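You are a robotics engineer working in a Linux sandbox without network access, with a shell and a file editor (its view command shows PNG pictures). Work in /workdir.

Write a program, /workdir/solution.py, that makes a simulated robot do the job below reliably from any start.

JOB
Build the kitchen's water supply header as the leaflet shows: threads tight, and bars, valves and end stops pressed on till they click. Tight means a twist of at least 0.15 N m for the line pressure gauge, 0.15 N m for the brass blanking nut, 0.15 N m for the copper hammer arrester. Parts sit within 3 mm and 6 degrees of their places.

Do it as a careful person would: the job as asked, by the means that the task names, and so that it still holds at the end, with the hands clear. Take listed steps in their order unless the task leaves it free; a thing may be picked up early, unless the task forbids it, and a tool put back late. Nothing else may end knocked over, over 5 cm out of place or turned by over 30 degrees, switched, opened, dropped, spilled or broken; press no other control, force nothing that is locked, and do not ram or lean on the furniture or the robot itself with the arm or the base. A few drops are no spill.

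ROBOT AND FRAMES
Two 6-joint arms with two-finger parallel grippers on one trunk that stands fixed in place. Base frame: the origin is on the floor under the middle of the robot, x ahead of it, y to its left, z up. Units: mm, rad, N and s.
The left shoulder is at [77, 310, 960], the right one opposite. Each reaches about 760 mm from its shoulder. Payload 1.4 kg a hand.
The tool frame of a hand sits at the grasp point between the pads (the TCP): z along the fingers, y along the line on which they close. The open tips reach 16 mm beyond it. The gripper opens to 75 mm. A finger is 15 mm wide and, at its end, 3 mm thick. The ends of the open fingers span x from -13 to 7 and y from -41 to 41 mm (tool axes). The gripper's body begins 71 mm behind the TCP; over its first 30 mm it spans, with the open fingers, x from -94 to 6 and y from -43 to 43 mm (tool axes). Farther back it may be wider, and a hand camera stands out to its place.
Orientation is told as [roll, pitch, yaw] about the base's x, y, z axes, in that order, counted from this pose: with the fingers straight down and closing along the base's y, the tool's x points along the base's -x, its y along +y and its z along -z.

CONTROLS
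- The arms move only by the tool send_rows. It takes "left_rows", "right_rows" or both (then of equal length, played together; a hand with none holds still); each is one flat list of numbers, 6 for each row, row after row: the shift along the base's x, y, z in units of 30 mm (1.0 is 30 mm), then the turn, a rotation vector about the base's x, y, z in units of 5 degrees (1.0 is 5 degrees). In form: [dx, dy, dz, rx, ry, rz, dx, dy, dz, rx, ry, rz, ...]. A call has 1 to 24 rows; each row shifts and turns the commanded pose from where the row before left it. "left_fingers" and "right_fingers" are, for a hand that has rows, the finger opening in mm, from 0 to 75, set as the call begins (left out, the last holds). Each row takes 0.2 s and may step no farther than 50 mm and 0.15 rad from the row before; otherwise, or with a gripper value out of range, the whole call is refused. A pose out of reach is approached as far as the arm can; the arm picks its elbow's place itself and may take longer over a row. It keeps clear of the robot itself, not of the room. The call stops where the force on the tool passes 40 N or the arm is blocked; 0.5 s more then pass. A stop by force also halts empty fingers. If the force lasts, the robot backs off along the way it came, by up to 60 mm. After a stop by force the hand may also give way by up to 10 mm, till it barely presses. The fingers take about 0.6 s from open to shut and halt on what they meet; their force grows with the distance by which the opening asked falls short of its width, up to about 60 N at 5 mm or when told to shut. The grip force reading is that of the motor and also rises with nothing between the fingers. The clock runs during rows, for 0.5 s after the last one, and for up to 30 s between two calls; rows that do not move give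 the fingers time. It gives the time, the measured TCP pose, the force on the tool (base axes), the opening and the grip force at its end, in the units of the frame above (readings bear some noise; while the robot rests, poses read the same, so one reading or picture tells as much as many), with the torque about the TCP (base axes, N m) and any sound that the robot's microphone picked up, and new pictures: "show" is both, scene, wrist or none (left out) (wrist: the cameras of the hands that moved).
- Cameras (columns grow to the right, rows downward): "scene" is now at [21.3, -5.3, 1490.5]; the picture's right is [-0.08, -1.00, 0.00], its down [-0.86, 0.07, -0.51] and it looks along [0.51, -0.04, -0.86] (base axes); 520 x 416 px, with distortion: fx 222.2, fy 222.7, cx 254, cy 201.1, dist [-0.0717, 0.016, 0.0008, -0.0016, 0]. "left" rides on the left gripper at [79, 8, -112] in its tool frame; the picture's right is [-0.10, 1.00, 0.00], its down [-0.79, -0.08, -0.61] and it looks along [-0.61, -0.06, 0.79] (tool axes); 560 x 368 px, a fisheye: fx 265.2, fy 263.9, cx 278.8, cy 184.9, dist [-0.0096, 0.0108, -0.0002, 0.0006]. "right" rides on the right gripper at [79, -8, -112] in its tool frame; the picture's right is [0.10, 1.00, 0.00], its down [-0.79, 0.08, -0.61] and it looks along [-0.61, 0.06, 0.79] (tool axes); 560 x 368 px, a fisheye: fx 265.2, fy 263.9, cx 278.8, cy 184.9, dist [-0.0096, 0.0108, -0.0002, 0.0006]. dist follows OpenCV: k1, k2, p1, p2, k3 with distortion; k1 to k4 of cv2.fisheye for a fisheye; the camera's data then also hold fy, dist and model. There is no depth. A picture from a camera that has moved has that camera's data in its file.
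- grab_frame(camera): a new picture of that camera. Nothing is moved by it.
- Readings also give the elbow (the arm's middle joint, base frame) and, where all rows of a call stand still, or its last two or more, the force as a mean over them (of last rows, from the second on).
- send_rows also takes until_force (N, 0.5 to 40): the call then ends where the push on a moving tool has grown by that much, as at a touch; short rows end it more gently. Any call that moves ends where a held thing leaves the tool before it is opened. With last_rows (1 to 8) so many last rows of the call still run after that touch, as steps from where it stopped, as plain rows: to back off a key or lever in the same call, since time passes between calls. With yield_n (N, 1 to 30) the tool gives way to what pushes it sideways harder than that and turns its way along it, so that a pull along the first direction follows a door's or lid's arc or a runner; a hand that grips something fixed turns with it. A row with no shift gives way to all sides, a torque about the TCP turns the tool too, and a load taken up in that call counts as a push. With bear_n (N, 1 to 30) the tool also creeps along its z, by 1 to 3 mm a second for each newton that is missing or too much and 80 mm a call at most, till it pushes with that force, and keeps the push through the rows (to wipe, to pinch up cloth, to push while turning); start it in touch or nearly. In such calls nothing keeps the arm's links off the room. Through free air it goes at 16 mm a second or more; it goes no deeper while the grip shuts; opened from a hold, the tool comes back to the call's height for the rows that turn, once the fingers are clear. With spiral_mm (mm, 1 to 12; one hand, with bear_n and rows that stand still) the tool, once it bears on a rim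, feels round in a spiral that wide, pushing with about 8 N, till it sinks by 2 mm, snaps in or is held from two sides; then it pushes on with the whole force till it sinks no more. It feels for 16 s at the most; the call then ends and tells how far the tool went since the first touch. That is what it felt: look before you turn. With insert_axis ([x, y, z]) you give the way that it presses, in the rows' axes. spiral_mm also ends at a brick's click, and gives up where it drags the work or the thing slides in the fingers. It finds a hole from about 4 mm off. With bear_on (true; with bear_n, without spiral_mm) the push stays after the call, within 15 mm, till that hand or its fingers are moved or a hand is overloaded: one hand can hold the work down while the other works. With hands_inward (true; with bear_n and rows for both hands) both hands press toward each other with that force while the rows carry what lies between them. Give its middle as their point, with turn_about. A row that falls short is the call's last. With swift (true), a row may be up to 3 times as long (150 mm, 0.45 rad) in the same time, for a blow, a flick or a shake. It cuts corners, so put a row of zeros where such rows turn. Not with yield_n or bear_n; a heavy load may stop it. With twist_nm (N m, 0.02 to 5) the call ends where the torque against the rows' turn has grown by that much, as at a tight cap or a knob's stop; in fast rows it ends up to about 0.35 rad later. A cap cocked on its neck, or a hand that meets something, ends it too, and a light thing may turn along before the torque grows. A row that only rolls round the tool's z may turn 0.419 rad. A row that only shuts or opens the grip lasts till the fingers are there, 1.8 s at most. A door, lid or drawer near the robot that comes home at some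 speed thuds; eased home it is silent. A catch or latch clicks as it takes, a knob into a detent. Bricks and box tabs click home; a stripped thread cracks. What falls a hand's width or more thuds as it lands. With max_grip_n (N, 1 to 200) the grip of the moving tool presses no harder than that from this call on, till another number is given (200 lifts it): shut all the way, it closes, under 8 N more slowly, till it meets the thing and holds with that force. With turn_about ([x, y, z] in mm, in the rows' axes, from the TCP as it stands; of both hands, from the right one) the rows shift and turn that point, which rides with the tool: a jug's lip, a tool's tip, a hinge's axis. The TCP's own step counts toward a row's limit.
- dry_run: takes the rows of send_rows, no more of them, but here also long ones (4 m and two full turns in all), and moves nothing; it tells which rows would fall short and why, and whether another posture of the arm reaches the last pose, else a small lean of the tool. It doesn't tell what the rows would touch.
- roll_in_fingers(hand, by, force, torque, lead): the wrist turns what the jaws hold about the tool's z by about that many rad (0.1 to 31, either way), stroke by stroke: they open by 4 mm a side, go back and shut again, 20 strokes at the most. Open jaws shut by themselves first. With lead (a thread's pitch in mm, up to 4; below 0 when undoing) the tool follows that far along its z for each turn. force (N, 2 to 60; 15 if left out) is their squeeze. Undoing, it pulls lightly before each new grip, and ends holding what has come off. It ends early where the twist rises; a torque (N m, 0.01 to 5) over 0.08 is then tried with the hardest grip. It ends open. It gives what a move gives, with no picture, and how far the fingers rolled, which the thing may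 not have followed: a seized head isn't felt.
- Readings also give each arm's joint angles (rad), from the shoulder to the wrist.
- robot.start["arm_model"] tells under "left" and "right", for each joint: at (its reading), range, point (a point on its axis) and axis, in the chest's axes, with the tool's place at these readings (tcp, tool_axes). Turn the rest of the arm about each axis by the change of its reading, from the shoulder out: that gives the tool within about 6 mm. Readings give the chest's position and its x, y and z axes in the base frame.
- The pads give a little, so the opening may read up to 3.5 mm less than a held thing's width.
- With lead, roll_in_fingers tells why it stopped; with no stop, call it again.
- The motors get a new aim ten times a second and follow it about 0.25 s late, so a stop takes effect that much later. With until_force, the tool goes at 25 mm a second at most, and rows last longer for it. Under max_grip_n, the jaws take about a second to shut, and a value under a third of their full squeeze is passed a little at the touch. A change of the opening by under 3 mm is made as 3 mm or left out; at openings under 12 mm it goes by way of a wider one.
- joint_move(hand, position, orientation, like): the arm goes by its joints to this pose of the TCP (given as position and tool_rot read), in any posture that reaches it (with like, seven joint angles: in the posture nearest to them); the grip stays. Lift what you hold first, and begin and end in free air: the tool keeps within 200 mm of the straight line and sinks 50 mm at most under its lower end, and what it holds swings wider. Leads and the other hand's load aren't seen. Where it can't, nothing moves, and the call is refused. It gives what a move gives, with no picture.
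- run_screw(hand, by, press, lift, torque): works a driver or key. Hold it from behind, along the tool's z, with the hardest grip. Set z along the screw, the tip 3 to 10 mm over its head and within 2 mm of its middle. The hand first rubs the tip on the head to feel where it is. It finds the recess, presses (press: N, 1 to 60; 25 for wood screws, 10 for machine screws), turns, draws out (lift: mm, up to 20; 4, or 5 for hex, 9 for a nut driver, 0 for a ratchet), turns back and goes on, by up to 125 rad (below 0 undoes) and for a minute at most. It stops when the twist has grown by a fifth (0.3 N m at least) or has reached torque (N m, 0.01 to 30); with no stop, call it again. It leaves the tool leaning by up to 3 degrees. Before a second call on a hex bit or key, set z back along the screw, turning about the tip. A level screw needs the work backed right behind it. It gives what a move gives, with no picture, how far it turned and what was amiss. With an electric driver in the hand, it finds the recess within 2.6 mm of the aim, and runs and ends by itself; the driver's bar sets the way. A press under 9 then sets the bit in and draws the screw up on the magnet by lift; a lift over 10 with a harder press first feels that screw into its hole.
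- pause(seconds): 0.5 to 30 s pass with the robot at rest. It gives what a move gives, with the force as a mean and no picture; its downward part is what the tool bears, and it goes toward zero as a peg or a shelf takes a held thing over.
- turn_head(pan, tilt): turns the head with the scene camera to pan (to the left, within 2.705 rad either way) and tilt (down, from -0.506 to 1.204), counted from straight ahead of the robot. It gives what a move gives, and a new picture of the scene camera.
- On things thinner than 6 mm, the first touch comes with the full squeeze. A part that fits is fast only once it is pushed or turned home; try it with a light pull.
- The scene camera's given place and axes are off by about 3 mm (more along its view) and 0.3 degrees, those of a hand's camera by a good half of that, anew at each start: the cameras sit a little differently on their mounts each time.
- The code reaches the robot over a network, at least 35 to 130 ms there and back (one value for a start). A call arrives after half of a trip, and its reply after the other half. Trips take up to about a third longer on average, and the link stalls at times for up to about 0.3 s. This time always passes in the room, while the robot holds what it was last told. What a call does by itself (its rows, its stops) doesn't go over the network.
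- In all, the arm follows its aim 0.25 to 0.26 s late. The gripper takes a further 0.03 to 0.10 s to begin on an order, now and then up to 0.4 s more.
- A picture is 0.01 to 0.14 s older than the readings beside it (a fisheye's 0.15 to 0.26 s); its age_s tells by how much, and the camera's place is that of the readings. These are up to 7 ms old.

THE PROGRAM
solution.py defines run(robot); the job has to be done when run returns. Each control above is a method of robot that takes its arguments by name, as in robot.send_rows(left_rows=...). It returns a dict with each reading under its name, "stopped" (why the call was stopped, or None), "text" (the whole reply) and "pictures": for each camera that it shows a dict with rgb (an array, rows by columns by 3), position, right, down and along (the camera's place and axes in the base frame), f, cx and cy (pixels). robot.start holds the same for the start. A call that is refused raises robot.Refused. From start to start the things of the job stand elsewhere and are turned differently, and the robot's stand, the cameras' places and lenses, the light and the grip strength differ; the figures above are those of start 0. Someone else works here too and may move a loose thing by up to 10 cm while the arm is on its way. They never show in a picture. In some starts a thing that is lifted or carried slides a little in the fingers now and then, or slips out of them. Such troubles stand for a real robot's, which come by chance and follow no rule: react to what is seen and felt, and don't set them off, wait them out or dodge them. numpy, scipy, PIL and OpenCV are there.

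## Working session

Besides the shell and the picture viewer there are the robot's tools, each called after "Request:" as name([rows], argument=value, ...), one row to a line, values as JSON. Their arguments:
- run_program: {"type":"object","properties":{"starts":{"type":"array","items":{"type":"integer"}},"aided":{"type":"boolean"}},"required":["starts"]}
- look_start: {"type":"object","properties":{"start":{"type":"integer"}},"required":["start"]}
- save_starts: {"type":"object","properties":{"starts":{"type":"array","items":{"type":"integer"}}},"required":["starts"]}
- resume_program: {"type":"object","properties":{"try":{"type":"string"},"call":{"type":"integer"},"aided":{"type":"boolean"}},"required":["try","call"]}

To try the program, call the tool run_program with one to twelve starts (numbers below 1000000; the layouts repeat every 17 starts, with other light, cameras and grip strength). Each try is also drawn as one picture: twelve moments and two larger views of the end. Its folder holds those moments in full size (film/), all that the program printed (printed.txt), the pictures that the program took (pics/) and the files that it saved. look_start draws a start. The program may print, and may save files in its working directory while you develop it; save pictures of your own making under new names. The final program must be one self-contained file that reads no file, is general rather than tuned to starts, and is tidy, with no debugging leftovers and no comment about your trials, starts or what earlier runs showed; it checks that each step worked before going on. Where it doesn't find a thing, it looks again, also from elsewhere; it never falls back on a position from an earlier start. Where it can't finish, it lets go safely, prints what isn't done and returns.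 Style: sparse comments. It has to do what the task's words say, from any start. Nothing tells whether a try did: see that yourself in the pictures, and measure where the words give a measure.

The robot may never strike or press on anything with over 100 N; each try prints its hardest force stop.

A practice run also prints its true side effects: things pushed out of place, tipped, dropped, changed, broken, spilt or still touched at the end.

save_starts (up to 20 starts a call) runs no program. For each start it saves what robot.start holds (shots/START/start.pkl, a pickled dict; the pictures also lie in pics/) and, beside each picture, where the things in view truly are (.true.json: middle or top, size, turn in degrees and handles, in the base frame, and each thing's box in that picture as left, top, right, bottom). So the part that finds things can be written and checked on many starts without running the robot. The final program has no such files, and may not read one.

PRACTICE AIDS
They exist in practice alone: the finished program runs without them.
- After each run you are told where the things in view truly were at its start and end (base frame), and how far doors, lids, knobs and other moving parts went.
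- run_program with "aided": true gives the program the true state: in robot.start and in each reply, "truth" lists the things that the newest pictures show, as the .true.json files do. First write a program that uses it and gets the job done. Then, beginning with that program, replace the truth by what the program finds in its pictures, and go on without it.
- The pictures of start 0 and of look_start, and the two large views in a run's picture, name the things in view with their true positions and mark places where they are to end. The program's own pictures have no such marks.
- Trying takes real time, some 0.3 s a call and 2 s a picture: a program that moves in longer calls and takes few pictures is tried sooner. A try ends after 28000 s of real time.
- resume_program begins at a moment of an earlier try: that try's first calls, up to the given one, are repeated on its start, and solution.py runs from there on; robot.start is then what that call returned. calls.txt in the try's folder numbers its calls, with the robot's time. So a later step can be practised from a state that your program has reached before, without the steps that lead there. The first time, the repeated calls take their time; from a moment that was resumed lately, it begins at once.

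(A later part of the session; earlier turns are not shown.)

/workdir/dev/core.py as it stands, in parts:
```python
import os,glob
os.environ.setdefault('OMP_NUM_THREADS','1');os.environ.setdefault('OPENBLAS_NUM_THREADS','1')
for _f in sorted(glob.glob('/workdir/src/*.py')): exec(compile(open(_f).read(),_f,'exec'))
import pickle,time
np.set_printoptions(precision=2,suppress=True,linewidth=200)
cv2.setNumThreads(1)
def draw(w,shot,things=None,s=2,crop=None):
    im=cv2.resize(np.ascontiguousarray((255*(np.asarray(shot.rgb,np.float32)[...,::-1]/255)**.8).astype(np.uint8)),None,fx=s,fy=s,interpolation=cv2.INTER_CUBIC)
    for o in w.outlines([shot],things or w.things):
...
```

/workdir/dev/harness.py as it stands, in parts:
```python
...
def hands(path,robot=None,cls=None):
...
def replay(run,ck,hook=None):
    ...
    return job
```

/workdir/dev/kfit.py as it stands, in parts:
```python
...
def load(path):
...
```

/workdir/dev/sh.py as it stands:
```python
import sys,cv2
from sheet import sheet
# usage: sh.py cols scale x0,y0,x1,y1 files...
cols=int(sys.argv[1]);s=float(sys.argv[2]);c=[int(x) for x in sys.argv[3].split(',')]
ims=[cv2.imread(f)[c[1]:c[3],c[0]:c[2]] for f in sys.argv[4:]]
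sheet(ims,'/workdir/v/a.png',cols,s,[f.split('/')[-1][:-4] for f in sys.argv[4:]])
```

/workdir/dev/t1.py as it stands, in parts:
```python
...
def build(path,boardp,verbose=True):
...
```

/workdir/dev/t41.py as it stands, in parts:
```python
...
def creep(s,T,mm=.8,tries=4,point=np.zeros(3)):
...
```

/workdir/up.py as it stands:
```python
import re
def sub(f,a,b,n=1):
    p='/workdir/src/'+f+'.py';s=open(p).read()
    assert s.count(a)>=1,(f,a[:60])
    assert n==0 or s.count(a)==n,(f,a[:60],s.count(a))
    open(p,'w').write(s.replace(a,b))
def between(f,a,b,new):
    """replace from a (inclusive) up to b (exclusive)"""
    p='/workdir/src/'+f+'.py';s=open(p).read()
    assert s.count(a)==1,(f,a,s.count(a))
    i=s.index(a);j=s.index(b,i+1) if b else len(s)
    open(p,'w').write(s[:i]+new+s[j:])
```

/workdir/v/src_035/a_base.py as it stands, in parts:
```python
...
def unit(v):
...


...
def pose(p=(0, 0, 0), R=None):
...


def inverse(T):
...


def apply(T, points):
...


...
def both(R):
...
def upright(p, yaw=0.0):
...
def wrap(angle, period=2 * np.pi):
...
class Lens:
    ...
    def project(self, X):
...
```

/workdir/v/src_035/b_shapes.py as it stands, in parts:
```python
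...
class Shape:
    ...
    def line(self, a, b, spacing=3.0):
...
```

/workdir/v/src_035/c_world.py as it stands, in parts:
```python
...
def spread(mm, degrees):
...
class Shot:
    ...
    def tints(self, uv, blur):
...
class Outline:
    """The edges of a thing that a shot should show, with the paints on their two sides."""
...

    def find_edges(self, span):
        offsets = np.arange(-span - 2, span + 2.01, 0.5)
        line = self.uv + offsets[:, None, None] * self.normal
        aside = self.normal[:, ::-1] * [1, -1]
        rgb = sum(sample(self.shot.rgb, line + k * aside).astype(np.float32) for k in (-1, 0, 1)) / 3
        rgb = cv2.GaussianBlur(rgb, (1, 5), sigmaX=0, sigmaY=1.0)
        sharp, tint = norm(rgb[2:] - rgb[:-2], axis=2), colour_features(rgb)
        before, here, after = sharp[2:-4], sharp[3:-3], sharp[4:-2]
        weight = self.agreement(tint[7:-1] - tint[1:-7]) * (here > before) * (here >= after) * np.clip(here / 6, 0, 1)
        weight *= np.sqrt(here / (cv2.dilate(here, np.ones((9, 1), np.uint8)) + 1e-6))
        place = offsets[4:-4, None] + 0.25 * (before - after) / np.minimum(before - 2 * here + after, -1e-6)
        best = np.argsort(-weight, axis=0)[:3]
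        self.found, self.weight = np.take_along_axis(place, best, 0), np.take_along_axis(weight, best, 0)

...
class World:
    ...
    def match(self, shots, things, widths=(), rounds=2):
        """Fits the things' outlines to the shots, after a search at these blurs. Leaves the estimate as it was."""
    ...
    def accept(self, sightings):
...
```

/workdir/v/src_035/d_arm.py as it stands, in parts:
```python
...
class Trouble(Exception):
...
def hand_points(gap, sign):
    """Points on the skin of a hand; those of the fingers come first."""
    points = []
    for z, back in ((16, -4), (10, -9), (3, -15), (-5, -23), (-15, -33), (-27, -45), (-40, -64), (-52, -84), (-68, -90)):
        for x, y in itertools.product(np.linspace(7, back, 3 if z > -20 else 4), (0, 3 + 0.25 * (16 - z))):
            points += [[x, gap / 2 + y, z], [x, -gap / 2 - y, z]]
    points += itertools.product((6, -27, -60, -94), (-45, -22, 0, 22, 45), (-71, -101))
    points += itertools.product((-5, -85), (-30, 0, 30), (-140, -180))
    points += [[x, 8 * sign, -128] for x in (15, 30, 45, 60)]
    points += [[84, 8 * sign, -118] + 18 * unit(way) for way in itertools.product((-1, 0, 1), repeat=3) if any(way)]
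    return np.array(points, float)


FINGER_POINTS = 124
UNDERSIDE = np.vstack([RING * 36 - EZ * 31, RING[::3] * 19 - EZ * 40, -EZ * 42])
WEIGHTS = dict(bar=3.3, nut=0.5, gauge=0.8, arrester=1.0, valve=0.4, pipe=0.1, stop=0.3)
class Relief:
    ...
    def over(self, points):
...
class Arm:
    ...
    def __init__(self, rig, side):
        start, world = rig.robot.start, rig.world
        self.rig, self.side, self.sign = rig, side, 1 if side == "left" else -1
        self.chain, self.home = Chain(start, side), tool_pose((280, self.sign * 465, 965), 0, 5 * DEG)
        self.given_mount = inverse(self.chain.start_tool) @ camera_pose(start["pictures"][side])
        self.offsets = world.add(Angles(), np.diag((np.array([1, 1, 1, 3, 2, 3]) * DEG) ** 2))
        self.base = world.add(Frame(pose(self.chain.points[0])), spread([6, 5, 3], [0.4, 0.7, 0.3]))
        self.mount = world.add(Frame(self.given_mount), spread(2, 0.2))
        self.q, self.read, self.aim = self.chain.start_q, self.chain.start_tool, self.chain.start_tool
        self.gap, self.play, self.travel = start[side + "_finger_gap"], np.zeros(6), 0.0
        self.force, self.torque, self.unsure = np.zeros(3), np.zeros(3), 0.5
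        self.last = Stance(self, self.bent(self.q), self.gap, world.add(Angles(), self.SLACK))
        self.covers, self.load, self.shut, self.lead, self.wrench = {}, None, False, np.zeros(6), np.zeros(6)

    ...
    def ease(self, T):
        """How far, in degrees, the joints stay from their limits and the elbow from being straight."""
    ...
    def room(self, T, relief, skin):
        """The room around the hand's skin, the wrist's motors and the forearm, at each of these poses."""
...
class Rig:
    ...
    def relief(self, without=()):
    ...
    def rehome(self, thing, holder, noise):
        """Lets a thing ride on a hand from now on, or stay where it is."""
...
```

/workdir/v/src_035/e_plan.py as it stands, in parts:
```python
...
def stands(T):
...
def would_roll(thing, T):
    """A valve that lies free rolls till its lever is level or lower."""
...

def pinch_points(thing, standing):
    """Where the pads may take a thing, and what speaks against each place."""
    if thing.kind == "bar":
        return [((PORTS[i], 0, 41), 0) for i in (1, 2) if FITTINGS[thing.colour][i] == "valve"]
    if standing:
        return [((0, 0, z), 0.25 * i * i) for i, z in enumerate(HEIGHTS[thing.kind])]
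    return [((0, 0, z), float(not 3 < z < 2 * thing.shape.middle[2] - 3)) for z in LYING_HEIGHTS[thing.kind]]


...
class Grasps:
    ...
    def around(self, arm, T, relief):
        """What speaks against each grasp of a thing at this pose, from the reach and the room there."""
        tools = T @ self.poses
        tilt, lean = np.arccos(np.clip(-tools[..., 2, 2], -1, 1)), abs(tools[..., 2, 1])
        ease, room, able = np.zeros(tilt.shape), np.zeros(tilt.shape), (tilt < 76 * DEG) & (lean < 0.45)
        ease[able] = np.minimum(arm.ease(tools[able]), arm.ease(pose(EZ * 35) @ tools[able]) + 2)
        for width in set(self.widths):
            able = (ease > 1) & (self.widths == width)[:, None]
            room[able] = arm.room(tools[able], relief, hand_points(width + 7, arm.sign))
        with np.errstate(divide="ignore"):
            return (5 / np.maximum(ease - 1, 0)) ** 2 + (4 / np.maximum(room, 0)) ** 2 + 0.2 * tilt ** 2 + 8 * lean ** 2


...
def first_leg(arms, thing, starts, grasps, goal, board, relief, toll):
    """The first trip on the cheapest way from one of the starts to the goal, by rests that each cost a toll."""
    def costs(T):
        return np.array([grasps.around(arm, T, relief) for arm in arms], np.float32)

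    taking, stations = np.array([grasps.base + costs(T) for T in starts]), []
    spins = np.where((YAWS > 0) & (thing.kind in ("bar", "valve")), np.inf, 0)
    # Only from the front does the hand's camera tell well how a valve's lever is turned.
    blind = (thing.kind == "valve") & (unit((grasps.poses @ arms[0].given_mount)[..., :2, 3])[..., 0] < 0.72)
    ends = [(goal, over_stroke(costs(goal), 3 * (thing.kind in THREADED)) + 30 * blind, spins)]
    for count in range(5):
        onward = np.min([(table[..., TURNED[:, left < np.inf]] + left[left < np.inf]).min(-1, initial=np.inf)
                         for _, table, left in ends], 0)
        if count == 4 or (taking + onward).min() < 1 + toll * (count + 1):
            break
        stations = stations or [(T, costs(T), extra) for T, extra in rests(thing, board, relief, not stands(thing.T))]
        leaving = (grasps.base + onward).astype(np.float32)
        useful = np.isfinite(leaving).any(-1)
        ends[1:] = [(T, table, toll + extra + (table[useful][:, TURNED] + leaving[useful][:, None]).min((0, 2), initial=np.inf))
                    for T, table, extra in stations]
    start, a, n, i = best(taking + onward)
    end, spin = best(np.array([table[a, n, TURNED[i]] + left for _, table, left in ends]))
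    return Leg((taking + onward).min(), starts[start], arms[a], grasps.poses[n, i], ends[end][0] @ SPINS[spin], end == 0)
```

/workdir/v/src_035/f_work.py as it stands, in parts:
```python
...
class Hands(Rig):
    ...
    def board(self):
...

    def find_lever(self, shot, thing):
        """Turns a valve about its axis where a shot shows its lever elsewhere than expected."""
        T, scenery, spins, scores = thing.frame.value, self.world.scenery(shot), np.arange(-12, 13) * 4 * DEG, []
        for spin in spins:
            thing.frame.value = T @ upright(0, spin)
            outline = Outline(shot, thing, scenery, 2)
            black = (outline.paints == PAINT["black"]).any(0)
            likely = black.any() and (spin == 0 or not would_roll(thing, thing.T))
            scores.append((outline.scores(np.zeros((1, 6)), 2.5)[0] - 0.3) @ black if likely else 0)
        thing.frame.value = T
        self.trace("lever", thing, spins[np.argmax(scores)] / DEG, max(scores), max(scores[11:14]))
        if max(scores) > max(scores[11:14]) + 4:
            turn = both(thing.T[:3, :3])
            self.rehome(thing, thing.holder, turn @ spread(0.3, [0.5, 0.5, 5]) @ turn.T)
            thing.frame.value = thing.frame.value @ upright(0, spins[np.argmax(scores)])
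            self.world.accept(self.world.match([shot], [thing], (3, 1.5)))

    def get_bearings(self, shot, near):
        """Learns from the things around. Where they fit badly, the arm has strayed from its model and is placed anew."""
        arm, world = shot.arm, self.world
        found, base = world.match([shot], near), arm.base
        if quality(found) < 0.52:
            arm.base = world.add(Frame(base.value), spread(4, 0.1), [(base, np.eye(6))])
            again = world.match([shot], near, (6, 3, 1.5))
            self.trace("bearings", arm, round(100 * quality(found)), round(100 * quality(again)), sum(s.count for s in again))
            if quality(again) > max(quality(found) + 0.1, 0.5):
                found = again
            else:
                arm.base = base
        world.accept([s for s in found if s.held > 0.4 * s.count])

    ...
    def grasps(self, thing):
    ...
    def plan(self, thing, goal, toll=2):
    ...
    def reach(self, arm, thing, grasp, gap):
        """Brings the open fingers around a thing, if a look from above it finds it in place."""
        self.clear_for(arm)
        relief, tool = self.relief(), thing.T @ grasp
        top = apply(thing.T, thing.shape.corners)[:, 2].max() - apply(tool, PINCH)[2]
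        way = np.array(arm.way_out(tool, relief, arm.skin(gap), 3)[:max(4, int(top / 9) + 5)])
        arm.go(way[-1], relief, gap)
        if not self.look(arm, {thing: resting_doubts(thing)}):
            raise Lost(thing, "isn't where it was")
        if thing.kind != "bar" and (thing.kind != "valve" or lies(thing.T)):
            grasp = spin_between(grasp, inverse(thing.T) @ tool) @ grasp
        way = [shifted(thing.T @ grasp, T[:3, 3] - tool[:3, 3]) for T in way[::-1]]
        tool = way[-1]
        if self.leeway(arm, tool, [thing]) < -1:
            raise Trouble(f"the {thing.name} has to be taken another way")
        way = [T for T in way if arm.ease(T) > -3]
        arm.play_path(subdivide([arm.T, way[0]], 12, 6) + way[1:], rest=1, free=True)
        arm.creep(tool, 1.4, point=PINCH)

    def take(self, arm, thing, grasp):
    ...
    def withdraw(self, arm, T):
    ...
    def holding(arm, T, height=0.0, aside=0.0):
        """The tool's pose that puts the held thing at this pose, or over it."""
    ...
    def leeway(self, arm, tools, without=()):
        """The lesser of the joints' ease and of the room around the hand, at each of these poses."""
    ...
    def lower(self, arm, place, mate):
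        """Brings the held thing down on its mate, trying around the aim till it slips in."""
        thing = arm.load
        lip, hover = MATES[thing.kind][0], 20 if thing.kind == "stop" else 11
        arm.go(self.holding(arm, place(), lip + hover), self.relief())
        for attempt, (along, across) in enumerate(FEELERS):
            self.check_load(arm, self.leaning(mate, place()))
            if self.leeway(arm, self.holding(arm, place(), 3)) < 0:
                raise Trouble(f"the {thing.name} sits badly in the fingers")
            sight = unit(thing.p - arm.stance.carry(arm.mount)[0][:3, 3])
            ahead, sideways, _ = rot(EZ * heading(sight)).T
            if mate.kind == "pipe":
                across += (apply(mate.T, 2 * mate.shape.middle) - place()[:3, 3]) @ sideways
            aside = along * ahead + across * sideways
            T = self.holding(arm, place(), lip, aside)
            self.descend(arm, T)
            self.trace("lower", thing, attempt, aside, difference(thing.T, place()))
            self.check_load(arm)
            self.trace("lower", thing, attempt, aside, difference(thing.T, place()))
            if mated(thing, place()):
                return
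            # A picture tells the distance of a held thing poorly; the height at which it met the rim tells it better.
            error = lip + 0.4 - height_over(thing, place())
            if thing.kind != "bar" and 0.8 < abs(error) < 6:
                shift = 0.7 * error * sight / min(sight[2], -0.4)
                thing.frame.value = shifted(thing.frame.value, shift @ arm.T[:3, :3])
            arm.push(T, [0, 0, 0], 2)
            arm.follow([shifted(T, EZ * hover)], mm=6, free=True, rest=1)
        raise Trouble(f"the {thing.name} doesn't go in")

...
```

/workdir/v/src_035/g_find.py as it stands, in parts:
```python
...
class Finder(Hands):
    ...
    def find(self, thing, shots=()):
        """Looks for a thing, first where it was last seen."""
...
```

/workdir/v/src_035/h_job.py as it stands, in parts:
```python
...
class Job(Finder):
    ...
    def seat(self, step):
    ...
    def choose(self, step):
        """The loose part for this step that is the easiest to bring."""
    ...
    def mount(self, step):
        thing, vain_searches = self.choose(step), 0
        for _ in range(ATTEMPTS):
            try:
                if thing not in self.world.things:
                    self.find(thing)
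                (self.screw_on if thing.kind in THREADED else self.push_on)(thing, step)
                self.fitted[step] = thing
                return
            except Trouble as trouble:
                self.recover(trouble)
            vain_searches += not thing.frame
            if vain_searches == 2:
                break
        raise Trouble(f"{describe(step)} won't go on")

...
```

```bash
cd /workdir/dev && cat > t42.py <<'E'
from core import *
rows=[];creeps=[]
for f in sorted(glob.glob('/workdir/v/lev_*.pkl')):
    a,b=pickle.load(open(f,'rb'));rows+=a;creeps+=b
print(TINTS[PAINT['black']])
for run in sorted({r[0] for r in rows}):
    P=np.vstack([r[4][0] for r in rows if r[0]==run and (r[4][0][:,0]-.3).sum()>12]);P=P[P[:,0]>.5]
    print(run,np.percentile(P[:,1:],[5,25,50,75,95],axis=0).T.ravel())
def new(P):
    d=P[:,1:]-TINTS[PAINT['black']];d[:,2]=np.maximum(d[:,2],0)
    return (P[:,0]*np.clip((0.45-norm(d,axis=1))/0.15,0,1)-.3).sum()
for run,n,held,st,out in rows:
    o=np.array([(P[:,0]-.3).sum() for P in out]);s=np.array([new(P) for P in out]);c=max(s[[-1,0,1]])
    far=s[8:-7].max()
    if s.max()>c+1 or c<7:print(run,n,held,st,'old',round(o[[-1,0,1]].max(),1),round(o.max(),1),wrap(o.argmax()*4,360),'new',round(c,1),round(s.max(),1),wrap(s.argmax()*4,360),len(out[0]))
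C=[c for c in creeps if c[2]==1.4]
print(len(C),sum(c[3] for c in C))
for c in creeps:
    if not c[3] and (c[2]==1.4 or norm(c[4])>2.5):print(*c)
print(np.percentile([c[6][2] for c in C],[0,5,50,95,99,100]),np.percentile([c[4][2] for c in C],[0,1,5,50,95,99,100]))
E
python3 t42.py | cut -c1-200 | head -90
```

```text
[0.02 0.02 1.76]
035_start136 [ 0.02  0.06  0.1   0.15  0.25 -0.19 -0.1  -0.08 -0.04  0.04  1.62  1.67  1.71  1.75  1.9 ]
035_start140 [ 0.    0.04  0.08  0.1   0.19 -0.12 -0.04  0.    0.02  0.08  1.67  1.73  1.79  1.85  1.96]
035_start141 [-0.04  0.04  0.08  0.12  0.21 -0.12 -0.04  0.    0.04  0.08  1.57  1.67  1.75  1.8   1.92]
035_start142 [ 0.02  0.04  0.06  0.12  0.27 -0.17 -0.08 -0.04 -0.02  0.    1.5   1.71  1.77  1.81  1.94]
035_start145 [-0.12 -0.04 -0.01  0.06  0.17 -0.1  -0.02  0.02  0.06  0.12  1.58  1.65  1.73  1.83  1.94]
035_start146 [-0.02  0.02  0.06  0.1   0.21 -0.15 -0.08 -0.02  0.02  0.08  1.75  1.81  1.85  1.9   2.  ]
035_start148 [ 0.06  0.1   0.15  0.19  0.38 -0.25 -0.15 -0.1  -0.06  0.    1.5   1.71  1.77  1.85  1.98]
035_start150 [ 0.02  0.06  0.1   0.17  0.29 -0.21 -0.1  -0.06 -0.02  0.04  1.56  1.71  1.77  1.81  1.92]
035_start136 428 False False old 13.9 13.9 0.0 new 5.7 5.7 0.0 28
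035_start136 436 True True old 3.6 3.6 0.0 new 0.8 0.8 0.0 9
035_start136 442 False True old 5.4 5.4 4.0 new 1.2 1.2 0.0 18
035_start140 399 False False old 4.3 11.1 -48.0 new 4.1 8.9 20.0 30
035_start140 405 True True old 10.2 21.0 64.0 new -2.1 16.8 64.0 25
035_start141 401 True True old 0.8 2.4 64.0 new 0.8 1.5 60.0 1
035_start146 376 False True old 3.4 5.3 56.0 new 0.3 0.3 0.0 5
035_start146 384 True True old 3.4 3.4 0.0 new 0.7 0.7 16.0 6
035_start146 390 False True old 1.0 6.0 -40.0 new -1.0 -1.0 4.0 5
035_start146 393 False True old -2.0 16.4 32.0 new -7.0 16.3 32.0 25
035_start146 413 False True old 1.2 5.8 32.0 new -1.8 0.1 -16.0 6
035_start146 420 True True old 2.3 2.3 32.0 new 0.6 0.6 4.0 3
035_start146 426 False True old 0.1 4.7 -60.0 new -2.1 2.7 -40.0 7
035_start146 429 False True old 1.4 15.7 -96.0 new -7.2 15.0 -92.0 25
035_start146 436 True True old -3.6 11.0 -100.0 new -5.0 11.0 -100.0 22
035_start146 442 True True old 1.3 9.6 -112.0 new -4.7 9.0 -116.0 23
035_start146 450 False True old -5.6 13.4 -116.0 new -7.5 13.4 -116.0 27
035_start148 366 True True old 7.9 8.0 -156.0 new 4.6 4.6 0.0 25
035_start148 387 True False old 15.7 15.7 0.0 new 6.7 6.7 0.0 30
035_start148 403 True True old 17.0 17.0 4.0 new 7.0 7.0 4.0 30
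035_start148 464 True True old 11.8 14.3 -172.0 new 5.5 5.5 0.0 25
035_start148 555 True True old 2.8 2.8 -4.0 new 1.3 1.4 8.0 3
198 197
035_start142 424 1.4 False [-7.95 -0.6  -5.88] [7.38 1.02 6.53] [-2.7 -0.3  9.7]
035_start145 899 0.8 False [0.47 0.34 2.87] [-1.65  0.49 -2.37] [1.7 0.4 0. ]
035_start146 767 0.8 False [-0.25  2.46  3.27] [-3.06  2.25 -1.53] [5.6 6.4 0.1]
035_start148 812 0.8 False [-0.94 -0.68 -3.22] [ 3.1  -0.13  1.43] [ 2.   1.6 -0.6]
035_start150 80 0.8 False [ 1.19 -0.35  3.8 ] [-3.34  0.02 -2.2 ] [-3.6  1.7 -2.5]
[-3.2  -1.8   0.5   1.7   2.72  9.7 ] [-5.88 -2.29 -1.21  0.19  1.88  2.33  3.28]
```

```bash
cd /workdir/dev && sed -i 's/(0.45-norm(d,axis=1))\/0.15/(0.55-norm(d,axis=1))\/0.2/' t42.py && python3 t42.py | grep old | cut -c1-120; cat > t43.py <<'E'
from harness import *
job=hands('/workdir/v/ck141.pkl')
t=[t for t in job.parts if t.kind=='stop' and not stands(t.T)][0]
for x in job.parts:
    if x.kind=='stop':job.world.things.remove(x)
R=job.relief();G=job.grasps(t);rng=np.random.default_rng(0);B=job.board.p
floor=job.floor();floor=floor[(abs(floor[:,0]-B[0]+40)<150)&(abs(floor[:,1]-B[1]-60)<240)]
on_side=pose(EZ*12.3,rot(EY*np.pi/2))@pose(-EZ*13)
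im=cv2.cvtColor(np.clip((R.layers[...,0]-735)*1.5,0,255).astype(np.uint8),cv2.COLOR_GRAY2BGR);im=cv2.resize(im,None,fx=4,fy=4,interpolation=0)
res=[]
while len(res)<260:
    p=floor[rng.integers(len(floor))];T=upright(p,rng.uniform(0,7))@on_side
    P=apply(T,t.shape.corners)
    if (R.over(P)[...,0]>P[:,2]+.6).any():continue
    tools=T@G.poses;tilt=np.arccos(np.clip(-tools[...,2,2],-1,1));lean=abs(tools[...,2,1]);out=[]
    for spare,ml in ((7,.45),(2,.45),(2,.75)):
        b=-99
        for a in job.arms:
            ok=(tilt<76*DEG)&(lean<ml)&np.isfinite(G.base);ok[ok]=np.minimum(a.ease(tools[ok]),a.ease(pose(EZ*35)@tools[ok])+2)>1
            if ok.any():b=max(b,a.room(tools[ok],R,hand_points(25+spare,a.sign)).max())
        out.append(b)
    res.append(out);c=((p[:2]-R.CORNER)/2*4)[::-1].astype(int)
    col=(0,255,0) if out[0]>2.1 else (0,255,255) if out[0]>0 else (0,140,255) if out[1]>0 else (255,0,255) if out[2]>0 else (0,0,255)
    d=(T[:2,2][::-1]*12).astype(int);cv2.line(im,tuple(map(int,c-d)),tuple(map(int,c+d)),col,4)
res=np.array(res);print((res>0).mean(0),(res>2.1).mean(0))
cv2.imwrite('/workdir/v/a.png',im[300:1050,1350:2450][::-1,::-1])
E
time python3 t43.py
```

```text
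035_start136 436 True True old 3.6 3.6 0.0 new 1.7 1.7 0.0 9
035_start136 442 False True old 5.4 5.4 4.0 new 3.1 3.1 0.0 18
035_start140 399 False False old 4.3 11.1 -48.0 new 4.3 9.2 20.0 30
035_start140 405 True True old 10.2 21.0 64.0 new -1.0 18.1 64.0 25
035_start141 401 True True old 0.8 2.4 64.0 new 0.8 1.9 60.0 1
035_start146 376 False True old 3.4 5.3 56.0 new 1.8 1.8 0.0 5
035_start146 384 True True old 3.4 3.4 0.0 new 0.8 0.8 0.0 6
035_start146 390 False True old 1.0 6.0 -40.0 new -0.1 -0.1 4.0 5
035_start146 393 False True old -2.0 16.4 32.0 new -6.8 16.4 32.0 25
035_start146 413 False True old 1.2 5.8 32.0 new -1.0 1.9 -24.0 6
035_start146 420 True True old 2.3 2.3 32.0 new 1.1 1.2 12.0 3
035_start146 426 False True old 0.1 4.7 -60.0 new -2.1 3.1 -40.0 7
035_start146 429 False True old 1.4 15.7 -96.0 new -4.7 15.7 -96.0 25
035_start146 436 True True old -3.6 11.0 -100.0 new -4.7 11.0 -100.0 22
035_start146 442 True True old 1.3 9.6 -112.0 new -3.7 9.3 -116.0 23
035_start146 450 False True old -5.6 13.4 -116.0 new -7.5 13.4 -116.0 27
035_start148 366 True True old 7.9 8.0 -156.0 new 5.9 5.9 0.0 25
035_start148 555 True True old 2.8 2.8 -4.0 new 1.6 1.6 -4.0 3
035_start150 616 False False old 14.7 20.6 8.0 new 14.5 17.0 8.0 24
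[0.8  0.81 0.81] [0.74 0.78 0.78]
real	0m22.718s
user	0m22.074s
sys	0m0.636s
```

View /workdir/v/a.png

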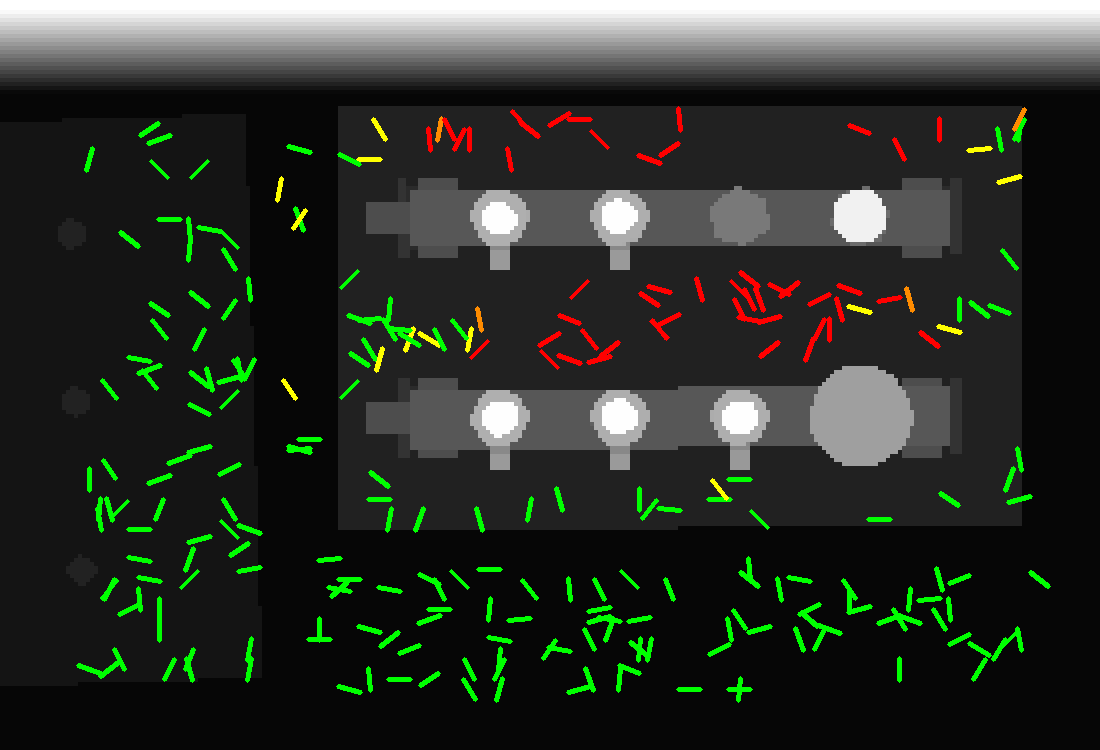

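```bash
cd /workdir/dev && cat > t44.py <<'E'
from harness import *
job=replay('035_start142','04')
def shown(s,shot,things):
    a=shot.arm;S=3
    im=cv2.resize(np.ascontiguousarray((255*(shot.rgb[...,::-1]/255)**.6).astype(np.uint8)),None,fx=S,fy=S,interpolation=cv2.INTER_CUBIC)
    P=hand_points(a.gap,a.sign)[:FINGER_POINTS+40];X=apply(inverse(a.mount.value),P)
    for p,uv in zip(P,shot.lens.project(X)):
        c={-40:(0,255,255),-52:(0,0,255),-68:(255,0,255),-71:(255,255,0),-101:(255,0,0)}.get(int(p[2]),(0,255,0))
        cv2.circle(im,tuple(np.round((uv+.5)*S-.5).astype(int)),3,c,-1)
    cv2.imwrite('/workdir/v/a.png',im[::-1,::-1][:750,380:1330]);sys.exit()
Hands.shown=shown
job.build()
E
python3 t44.py | tail -1
```

```text
  #417 t=733.8 lever red valve 0.0 21.0 21.0
```

View /workdir/v/a.png

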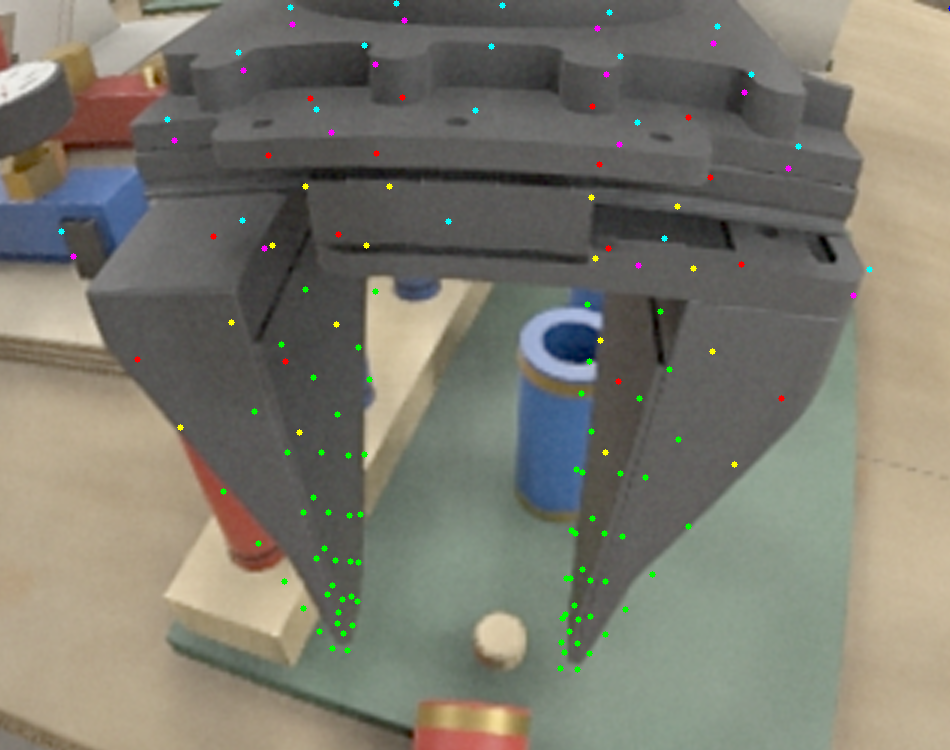

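```bash
cd /workdir && python3 - <<'E'
from up import *
sub('d_arm','''    for z, back in ((16, -4), (10, -9), (3, -15), (-5, -23), (-15, -33), (-27, -45), (-40, -64), (-52, -84), (-68, -90)):
        for x, y in itertools.product(np.linspace(7, back, 3 if z > -20 else 4), (0, 3 + 0.25 * (16 - z))):
''','''    for z, back, thickness in FINGER_SECTIONS:
        for x, y in itertools.product(np.linspace(7, back, 3 if z > -20 else 4), (0, thickness)):
''')
sub('d_arm','''FINGER_POINTS = 124
''','''FINGER_SECTIONS = ((16, -4, 3), (10, -9, 4.5), (3, -15, 6), (-5, -23, 8), (-15, -33, 10.5), (-27, -45, 14),
                   (-40, -64, 19), (-52, -84, 23.5), (-68, -90, 24))
FINGER_POINTS = 124
''')
sub('d_arm','''        self.force, self.torque, self.unsure = np.zeros(3), np.zeros(3), 0.5
''','''        self.force, self.torque, self.unsure, self.barred = np.zeros(3), np.zeros(3), 0.5, []
''')
sub('e_plan','''        with np.errstate(divide="ignore"):
            return (5 / np.maximum(ease - 1, 0)) ** 2 + (4 / np.maximum(room, 0)) ** 2 + 0.2 * tilt ** 2 + 8 * lean ** 2
''','''        awkward = 0.2 * tilt ** 2 + 8 * lean ** 2
        awkward += 30 * sum(norm((tools - barred) * [50, 50, 50, 1], axis=(-2, -1)) < 22 for barred in arm.barred)
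        with np.errstate(divide="ignore"):
            return (5 / np.maximum(ease - 1, 0)) ** 2 + (4 / np.maximum(room, 0)) ** 2 + awkward
''')
sub('e_plan','''    # Only from the front does the hand's camera tell well how a valve's lever is turned.
    blind = (thing.kind == "valve") & (unit((grasps.poses @ arms[0].given_mount)[..., :2, 3])[..., 0] < 0.72)
''','''    blind = hides_lever(arms[0], thing, grasps.poses, 44)
''')
sub('e_plan','''def pinch_points(thing, standing):''','''def hides_lever(arm, thing, grasps, degrees):
    """Only from the front does the hand's camera tell well how a valve's lever is turned."""
    return (thing.kind == "valve") & (unit((grasps @ arm.given_mount)[..., :2, 3])[..., 0] < np.cos(degrees * DEG))


def pinch_points(thing, standing):''')
between('f_work','    def find_lever(self, shot, thing):','    def get_bearings','''    def find_lever(self, shot, thing):
        """Turns a valve about its axis where a shot shows its lever elsewhere, or none where it is expected."""
        T, scenery, spins, scores = thing.frame.value, self.world.scenery(shot), np.arange(-1, 89) * 4 * DEG, []
        for spin in spins:
            thing.frame.value = T @ upright(0, spin)
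            scores.append(Outline(shot, thing, scenery, 2).blackness() if spin == 0 or not would_roll(thing, thing.T) else -3)
        thing.frame.value, present = T, max(scores[:3])
        self.trace("lever", thing, spins[np.argmax(scores)] / DEG, max(scores), present)
        if max(scores) > present + 4 and (max(scores) > 6 or present < -3.5):
            turn = both(thing.T[:3, :3])
            self.rehome(thing, thing.holder, turn @ spread(0.3, [0.5, 0.5, 5]) @ turn.T)
            thing.frame.value = thing.frame.value @ upright(0, spins[np.argmax(scores)])
            self.world.accept(self.world.match([shot], [thing], (3, 1.5)))

''')
sub('c_world','''    def find_edges(self, span):''','''    def blackness(self):
        """How far the shot bears out the edges of black parts; below zero where it shows none."""
        side = (self.paints[1] == PAINT["black"]) * 1.0 - (self.paints[0] == PAINT["black"])
        if not side.any():
            return 0.0
        off = self.shot.tints(self.uv + 2.5 * side[:, None] * self.normal, 0.45 * 2.5) - TINTS[PAINT["black"]]
        dark = np.clip((0.55 - norm(np.maximum(off, [-9, -9, 0]), axis=1)) / 0.2, 0, 1)
        return (self.scores(np.zeros((1, 6)), 2.5)[0] * dark - 0.3) @ abs(side)

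    def find_edges(self, span):''')
sub('f_work','''        arm.creep(tool, 1.4, point=PINCH)
''','''        if not arm.creep(tool, 1.4, point=PINCH):
            arm.barred.append(tool)
            self.withdraw(arm, arm.T)
            raise Trouble(f"something is in the way at the {thing.name}")
''')
sub('f_work','''            if self.leeway(arm, self.holding(arm, place(), 3)) < 0:
                raise''','''            if self.leeway(arm, self.holding(arm, place(), 3)) < 0 or hides_lever(arm, thing, inverse(thing.frame.value), 62):
                raise''')
sub('h_job','''                    self.find(thing)
                (self''','''                    self.find(thing)
                    if self.plan(thing, self.seat(step)).cost > 40:
                        thing = self.choose(step)
                (self''')
E
grep -n -B12 -A12 "can't reach" runs/035_start136/log.txt | cut -c1-200 | head -50;  grep -n -B6 -A10 "!!" runs/035_start145/log.txt | cut -c1-200 | head -30; grep -h " lower " runs/035*/log.txt | awk '{k=($4=="red"||$4=="blue")?$5:$4; a=($4=="red"||$4=="blue")?$6:$5; print k,a}' | sort | uniq -c | awk '{printf "%s %s:%d; ",$2,$3,$1/2}'
```

```text
331-  #529 t=867.2 press blue valve 19 [ 1.2  5.7 18.6] [-0.5 -1.2 -1.7 -0.4  0.1  0.1]
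332-  #533 t=872.1 lever blue valve -4.0 16.0 16.0
333-  #533 look blue valve q [65] [481.9  94.5 793.6] [  1.   -0.  179.7]
334-  #533 t=872.1 check blue valve [ 0.7  0.1 -0.1] [ 0.1 -0.9 -0.6]
335-== checkpoint 08 at call 533 t=872.1 cpu 59
336-LEG arrester left True 1.5 h [ 0.  0. 60.] from (55, 55) to (0, 54) [583.6 -84.7 793.1] [ 0. -0.  1.]
337-  #536 look arrester q [76] [545.  363.1 749.4] [0.  0.2 4.7]
338-  #543 look arrester q [51, 56, 57] [582.8 -85.9 806.3] [ -0.2  -0.4 -52.2] inhand [ 1.1  1.5 60.2] (52, 54)
339-  #545 t=898.0 lower arrester 0 [0. 0. 0.] [-2.3 -0.8  5.4 -0.3  0.2  0.3]
340-  #546 t=898.0 bearings left 52 52 431
341-  #546 look arrester q [56, 61] [578.4 -85.5 800.4] [ -2.5   5.3 -49.2] inhand [-0.1 -0.1 58.7] (52, 58)
342-  #546 t=898.0 lower arrester 0 [0. 0. 0.] [-5.3 -0.7  7.3 -0.2  5.1  0.4]
343:!! #547 t=899.5 Trouble("the left arm can't reach [579. -85. 874.]")
344:the left arm can't reach [579. -85. 874.]
345-  #556 look arrester q [47, 66] [ 386.9 -165.5  740. ] [   0.5    3.2 -129.9]
346-LEG arrester right True 0.3 h [ 0.  0. 45.] from (-40, 33) to (40, 35) [583.7 -84.7 793.1] [ 0. -0.  1.]
347-  #559 look arrester q [59] [ 387.7 -170.4  739.3] [  -0.2    0.2 -126. ]
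348-  #565 look arrester q [40, 42, 43] [584.2 -86.4 813.5] [ -1.6  -0.5 -45. ] inhand [ 0.4 -0.7 45.3] (85, 36)
349-  #567 t=937.1 lower arrester 0 [0. 0. 0.] [-0.  -2.3  5.7 -1.2 -0.  -0. ]
350-  #568 look arrester q [37, 39, 49] [586.8 -83.8 797.4] [  3.9  -3.7 -41.2] inhand [ 0.4  0.7 46.6] (81, 29)
351-  #568 t=937.1 lower arrester 0 [0. 0. 0.] [ 3.1  0.9  4.4  2.  -5.5  4.5]
352-  #570 look arrester q [38, 42, 39] [583.3 -85.3 797.1] [  -2.    -0.4 -105. ] inhand [ 0.5 -0.5 46.4] (82, 30)
353-  #573 t=945.1 stroke arrester right [ 0.  0. 45.] 90.0 54.6
354-  #575 look arrester q [55, 64] [584.1 -83.1 797.3] [  -0.1    0.3 -136.1]
355-  #580 t=958.8 turn right [-0.7  0.4  0.7 -0.1  0.3  0.1] 0.9 1.3 [-5.  -4.8  3.2] 24.0
356-  #582 t=963.4 screw arrester 1 3.9 0 90.0 1.1
341-  #580 look blue valve q [70] [538.7 142.2 794.2] [   1.1    0.1 -179.1]
342-  #580 t=966.0 check blue valve [-0.1 -0.2  0.3] [0.1 0.4 0.5]
343-== checkpoint 08 at call 580 t=966.0 cpu 59
344-LEG arrester left True 2.5 h [ 0.  0. 75.] from (-32, 60) to (0, 59) [640.  -37.5 793.2] [ 0. -0.  1.]
345-  #583 look arrester q [67] [604.6 340.8 749.8] [ -0.2   0.1 -12.2]
346-  #589 look arrester q [53, 57, 48] [640.8 -37.7 811.8] [ 0.6 -0.7 12.4] inhand [-1.1 -0.4 76.1] (-12, 59)
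347:!! #589 t=982.2 Trouble('the arrester sits badly in the fingers')
348-the arrester sits badly in the fingers
349-  #598 look arrester q [68] [ 437.6 -108.3  739.2] [ 0.1 -0.2  0. ]
350-LEG arrester right True 0.5 h [ 0.  0. 45.] from (-30, 50) to (40, 50) [640.  -37.6 793.2] [ 0. -0.  1.]
351-  #601 look arrester q [75] [ 437.4 -108.8  739.3] [-0.1 -0.2  1.4]
352-  #606 look arrester q [66] [640.3 -36.1 815.4] [ 1.2 -1.1 58. ] inhand [ 0.5 -0.7 44.2] (-18, 48)
353-  #610 t=1019.5 lower arrester 0 [0. 0. 0.] [-0.8 -1.3  5.5 -0.7  0.4  0.3]
354-  #611 look arrester q [57, 58] [640.2 -37.2 798.5] [ 0.6 -0.7 71.1] inhand [ 0.4 -0.4 44.3] (-17, 46)
355-  #611 t=1019.5 lower arrester 0 [0. 0. 0.] [ 0.2  0.3  5.3  0.7 -0.9 -0.5]
356-  #613 look arrester q [58] [639.3 -37.4 798. ] [ 0.2  0.9 12.1] inhand [ 0.2 -0.5 44.8] (-17, 47)
357-  #616 t=1027.7 stroke arrester right [ 0.  0. 45.] 60.0 54.6
arrester 0:8; arrester 1:1; bar 0:16; bar 1:1; gauge 0:8; gauge 1:1; gauge 2:1; gauge 3:1; gauge 4:1; gauge 5:1; gauge 6:1; nut 0:8; nut 1:1; nut 2:1; pipe 0:35; pipe 1:6; pipe 2:3; stop 0:30; stop 1:7; stop 2:1; valve 0:38; valve 1:1; 
```

```bash
cd /workdir && f=$(grep -l "lower gauge 6" runs/035*/log.txt); echo $f; awk '/LEG gauge/,/stroke gauge/' $f | cut -c1-170; cd runs/035_start136; python3 ../../dev/sh.py 3 0.9 230,100,900,700 ov_0543_left.jpg ov_0546_left.jpg ov_0559_right.jpg ov_0565_right.jpg ov_0568_right.jpg ov_0570_right.jpg
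```

```text
runs/035_start150/log.txt
LEG gauge right True 0.3 h [ 0.  0. 39.] from (16, 35) to (49, 35) [535.3 -43.9 793.4] [-0. -0.  1.]
  #361 t=575.4 bearings right 29 68 686
  #361 look gauge q [67] [453.7 121.6 739.4] [-0.4  0.1 57.6]
  #366 look gauge q [65] [533.8 -46.4 813.4] [ 0.4  0.3 93.5] inhand [ 1.  -1.6 38.7] (-44, 35)
  #370 t=589.5 lower gauge 0 [0. 0. 0.] [ 0.6  0.7 12.1  0.3  0.1  0.1]
  #371 look gauge q [68] [536.9 -45.5 805.3] [ 0.2 -0.3 91.6] inhand [ 1.1 -1.7 38.6] (-44, 35)
  #371 t=589.5 lower gauge 0 [0. 0. 0.] [ 1.6 -1.5 12.   0.2  0.2  0.1]
  #374 look gauge q [68] [537.4 -42.9 817.4] [-0.2 -0.3 91.6] inhand [ 0.9 -1.5 38.7] (-44, 35)
  #377 t=596.4 lower gauge 1 [0. 0. 0.] [ 2.2  0.2 11.2  0.1 -0.4 -0.3]
  #378 look gauge q [70] [537.6 -44.  805.3] [-0.4 -0.4 91.2] inhand [ 1.1 -1.7 38.5] (-44, 35)
  #378 t=596.4 lower gauge 1 [0. 0. 0.] [ 2.3 -0.  12.  -0.1 -0.4 -0.3]
  #381 look gauge q [67] [536.4 -44.3 814.6] [-0.1 -0.3 91.2] inhand [ 1.  -1.6 38.5] (-44, 35)
  #383 t=602.2 lower gauge 2 [-0.9 -1.1  0. ] [-1.2 -0.3  9.5  0.2  0.1  0.3]
  #384 look gauge q [68] [534.7 -45.2 803.9] [ 0.1 -0.4 91.6] inhand [ 1.3 -1.8 38.4] (-44, 35)
  #384 t=602.2 lower gauge 2 [-0.9 -1.1  0. ] [-0.6 -1.3 10.5  0.2 -0.1  0.1]
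  #387 look gauge q [61] [534.  -45.4 816.2] [-0.1 -0.1 91.5] inhand [ 1.5 -2.1 38.2] (-44, 35)
  #389 t=608.3 lower gauge 3 [0.9 1.1 0. ] [ 0.8  1.3 11.2 -0.   0.   0. ]
  #390 look gauge q [68] [536.9 -43.1 805.4] [-0.2 -0.  91.5] inhand [ 1.3 -1.9 38.4] (-44, 35)
  #390 t=608.3 lower gauge 3 [0.9 1.1 0. ] [ 1.6  0.8 12.  -0.2 -0.  -0. ]
  #393 look gauge q [66] [536.  -41.8 814. ] [ 0.  -0.1 91.4] inhand [ 1.1 -1.7 38.5] (-44, 35)
  #397 t=615.8 lower gauge 4 [-1.8 -2.2  0. ] [-0.6 -2.2 11.6  0.  -0.3 -0.3]
  #398 look gauge q [68] [535.  -46.7 805.2] [-0.4 -0.3 91.3] inhand [ 1.2 -1.8 38.4] (-44, 35)
  #398 t=615.8 lower gauge 4 [-1.8 -2.2  0. ] [-0.3 -2.7 11.9 -0.1 -0.4 -0.2]
  #401 look gauge q [63] [533.1 -46.2 813.6] [-0.1  0.2 91.7] inhand [ 1.2 -1.7 38.5] (-44, 36)
  #404 t=622.5 lower gauge 5 [1.8 2.2 0. ] [ 1.6  2.7 10.8 -0.   0.1  0. ]
  #405 look gauge q [68] [538.1 -42.6 805.2] [-0.2 -0.  91.4] inhand [ 1.1 -1.7 38.5] (-44, 36)
  #405 t=622.5 lower gauge 5 [1.8 2.2 0. ] [ 2.8  1.4 11.9 -0.2 -0.1 -0.1]
  #408 look gauge q [68] [537.9 -42.6 815.3] [-0.1 -0.1 91.3] inhand [ 1.  -1.6 38.5] (-44, 35)
  #410 t=628.5 lower gauge 6 [-1.4  0.2  0. ] [-0.6  0.3  4.9 -0.2  0.3 -0.2]
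  #411 look gauge q [72] [535.1 -44.5 799. ] [-0.1  0.2 91.2] inhand [ 1.3 -1.8 38.4] (-44, 35)
  #411 t=628.5 lower gauge 6 [-1.4  0.2  0. ] [-0.2 -0.6  5.6 -0.3  0.1 -0.3]
  #413 look gauge q [67] [535.1 -44.1 798.7] [-0.   0.3 31.6] inhand [ 1.1 -1.7 38.5] (-44, 36)
  #416 t=635.6 stroke gauge right [ 0.  0. 39.] 120.0 75
```

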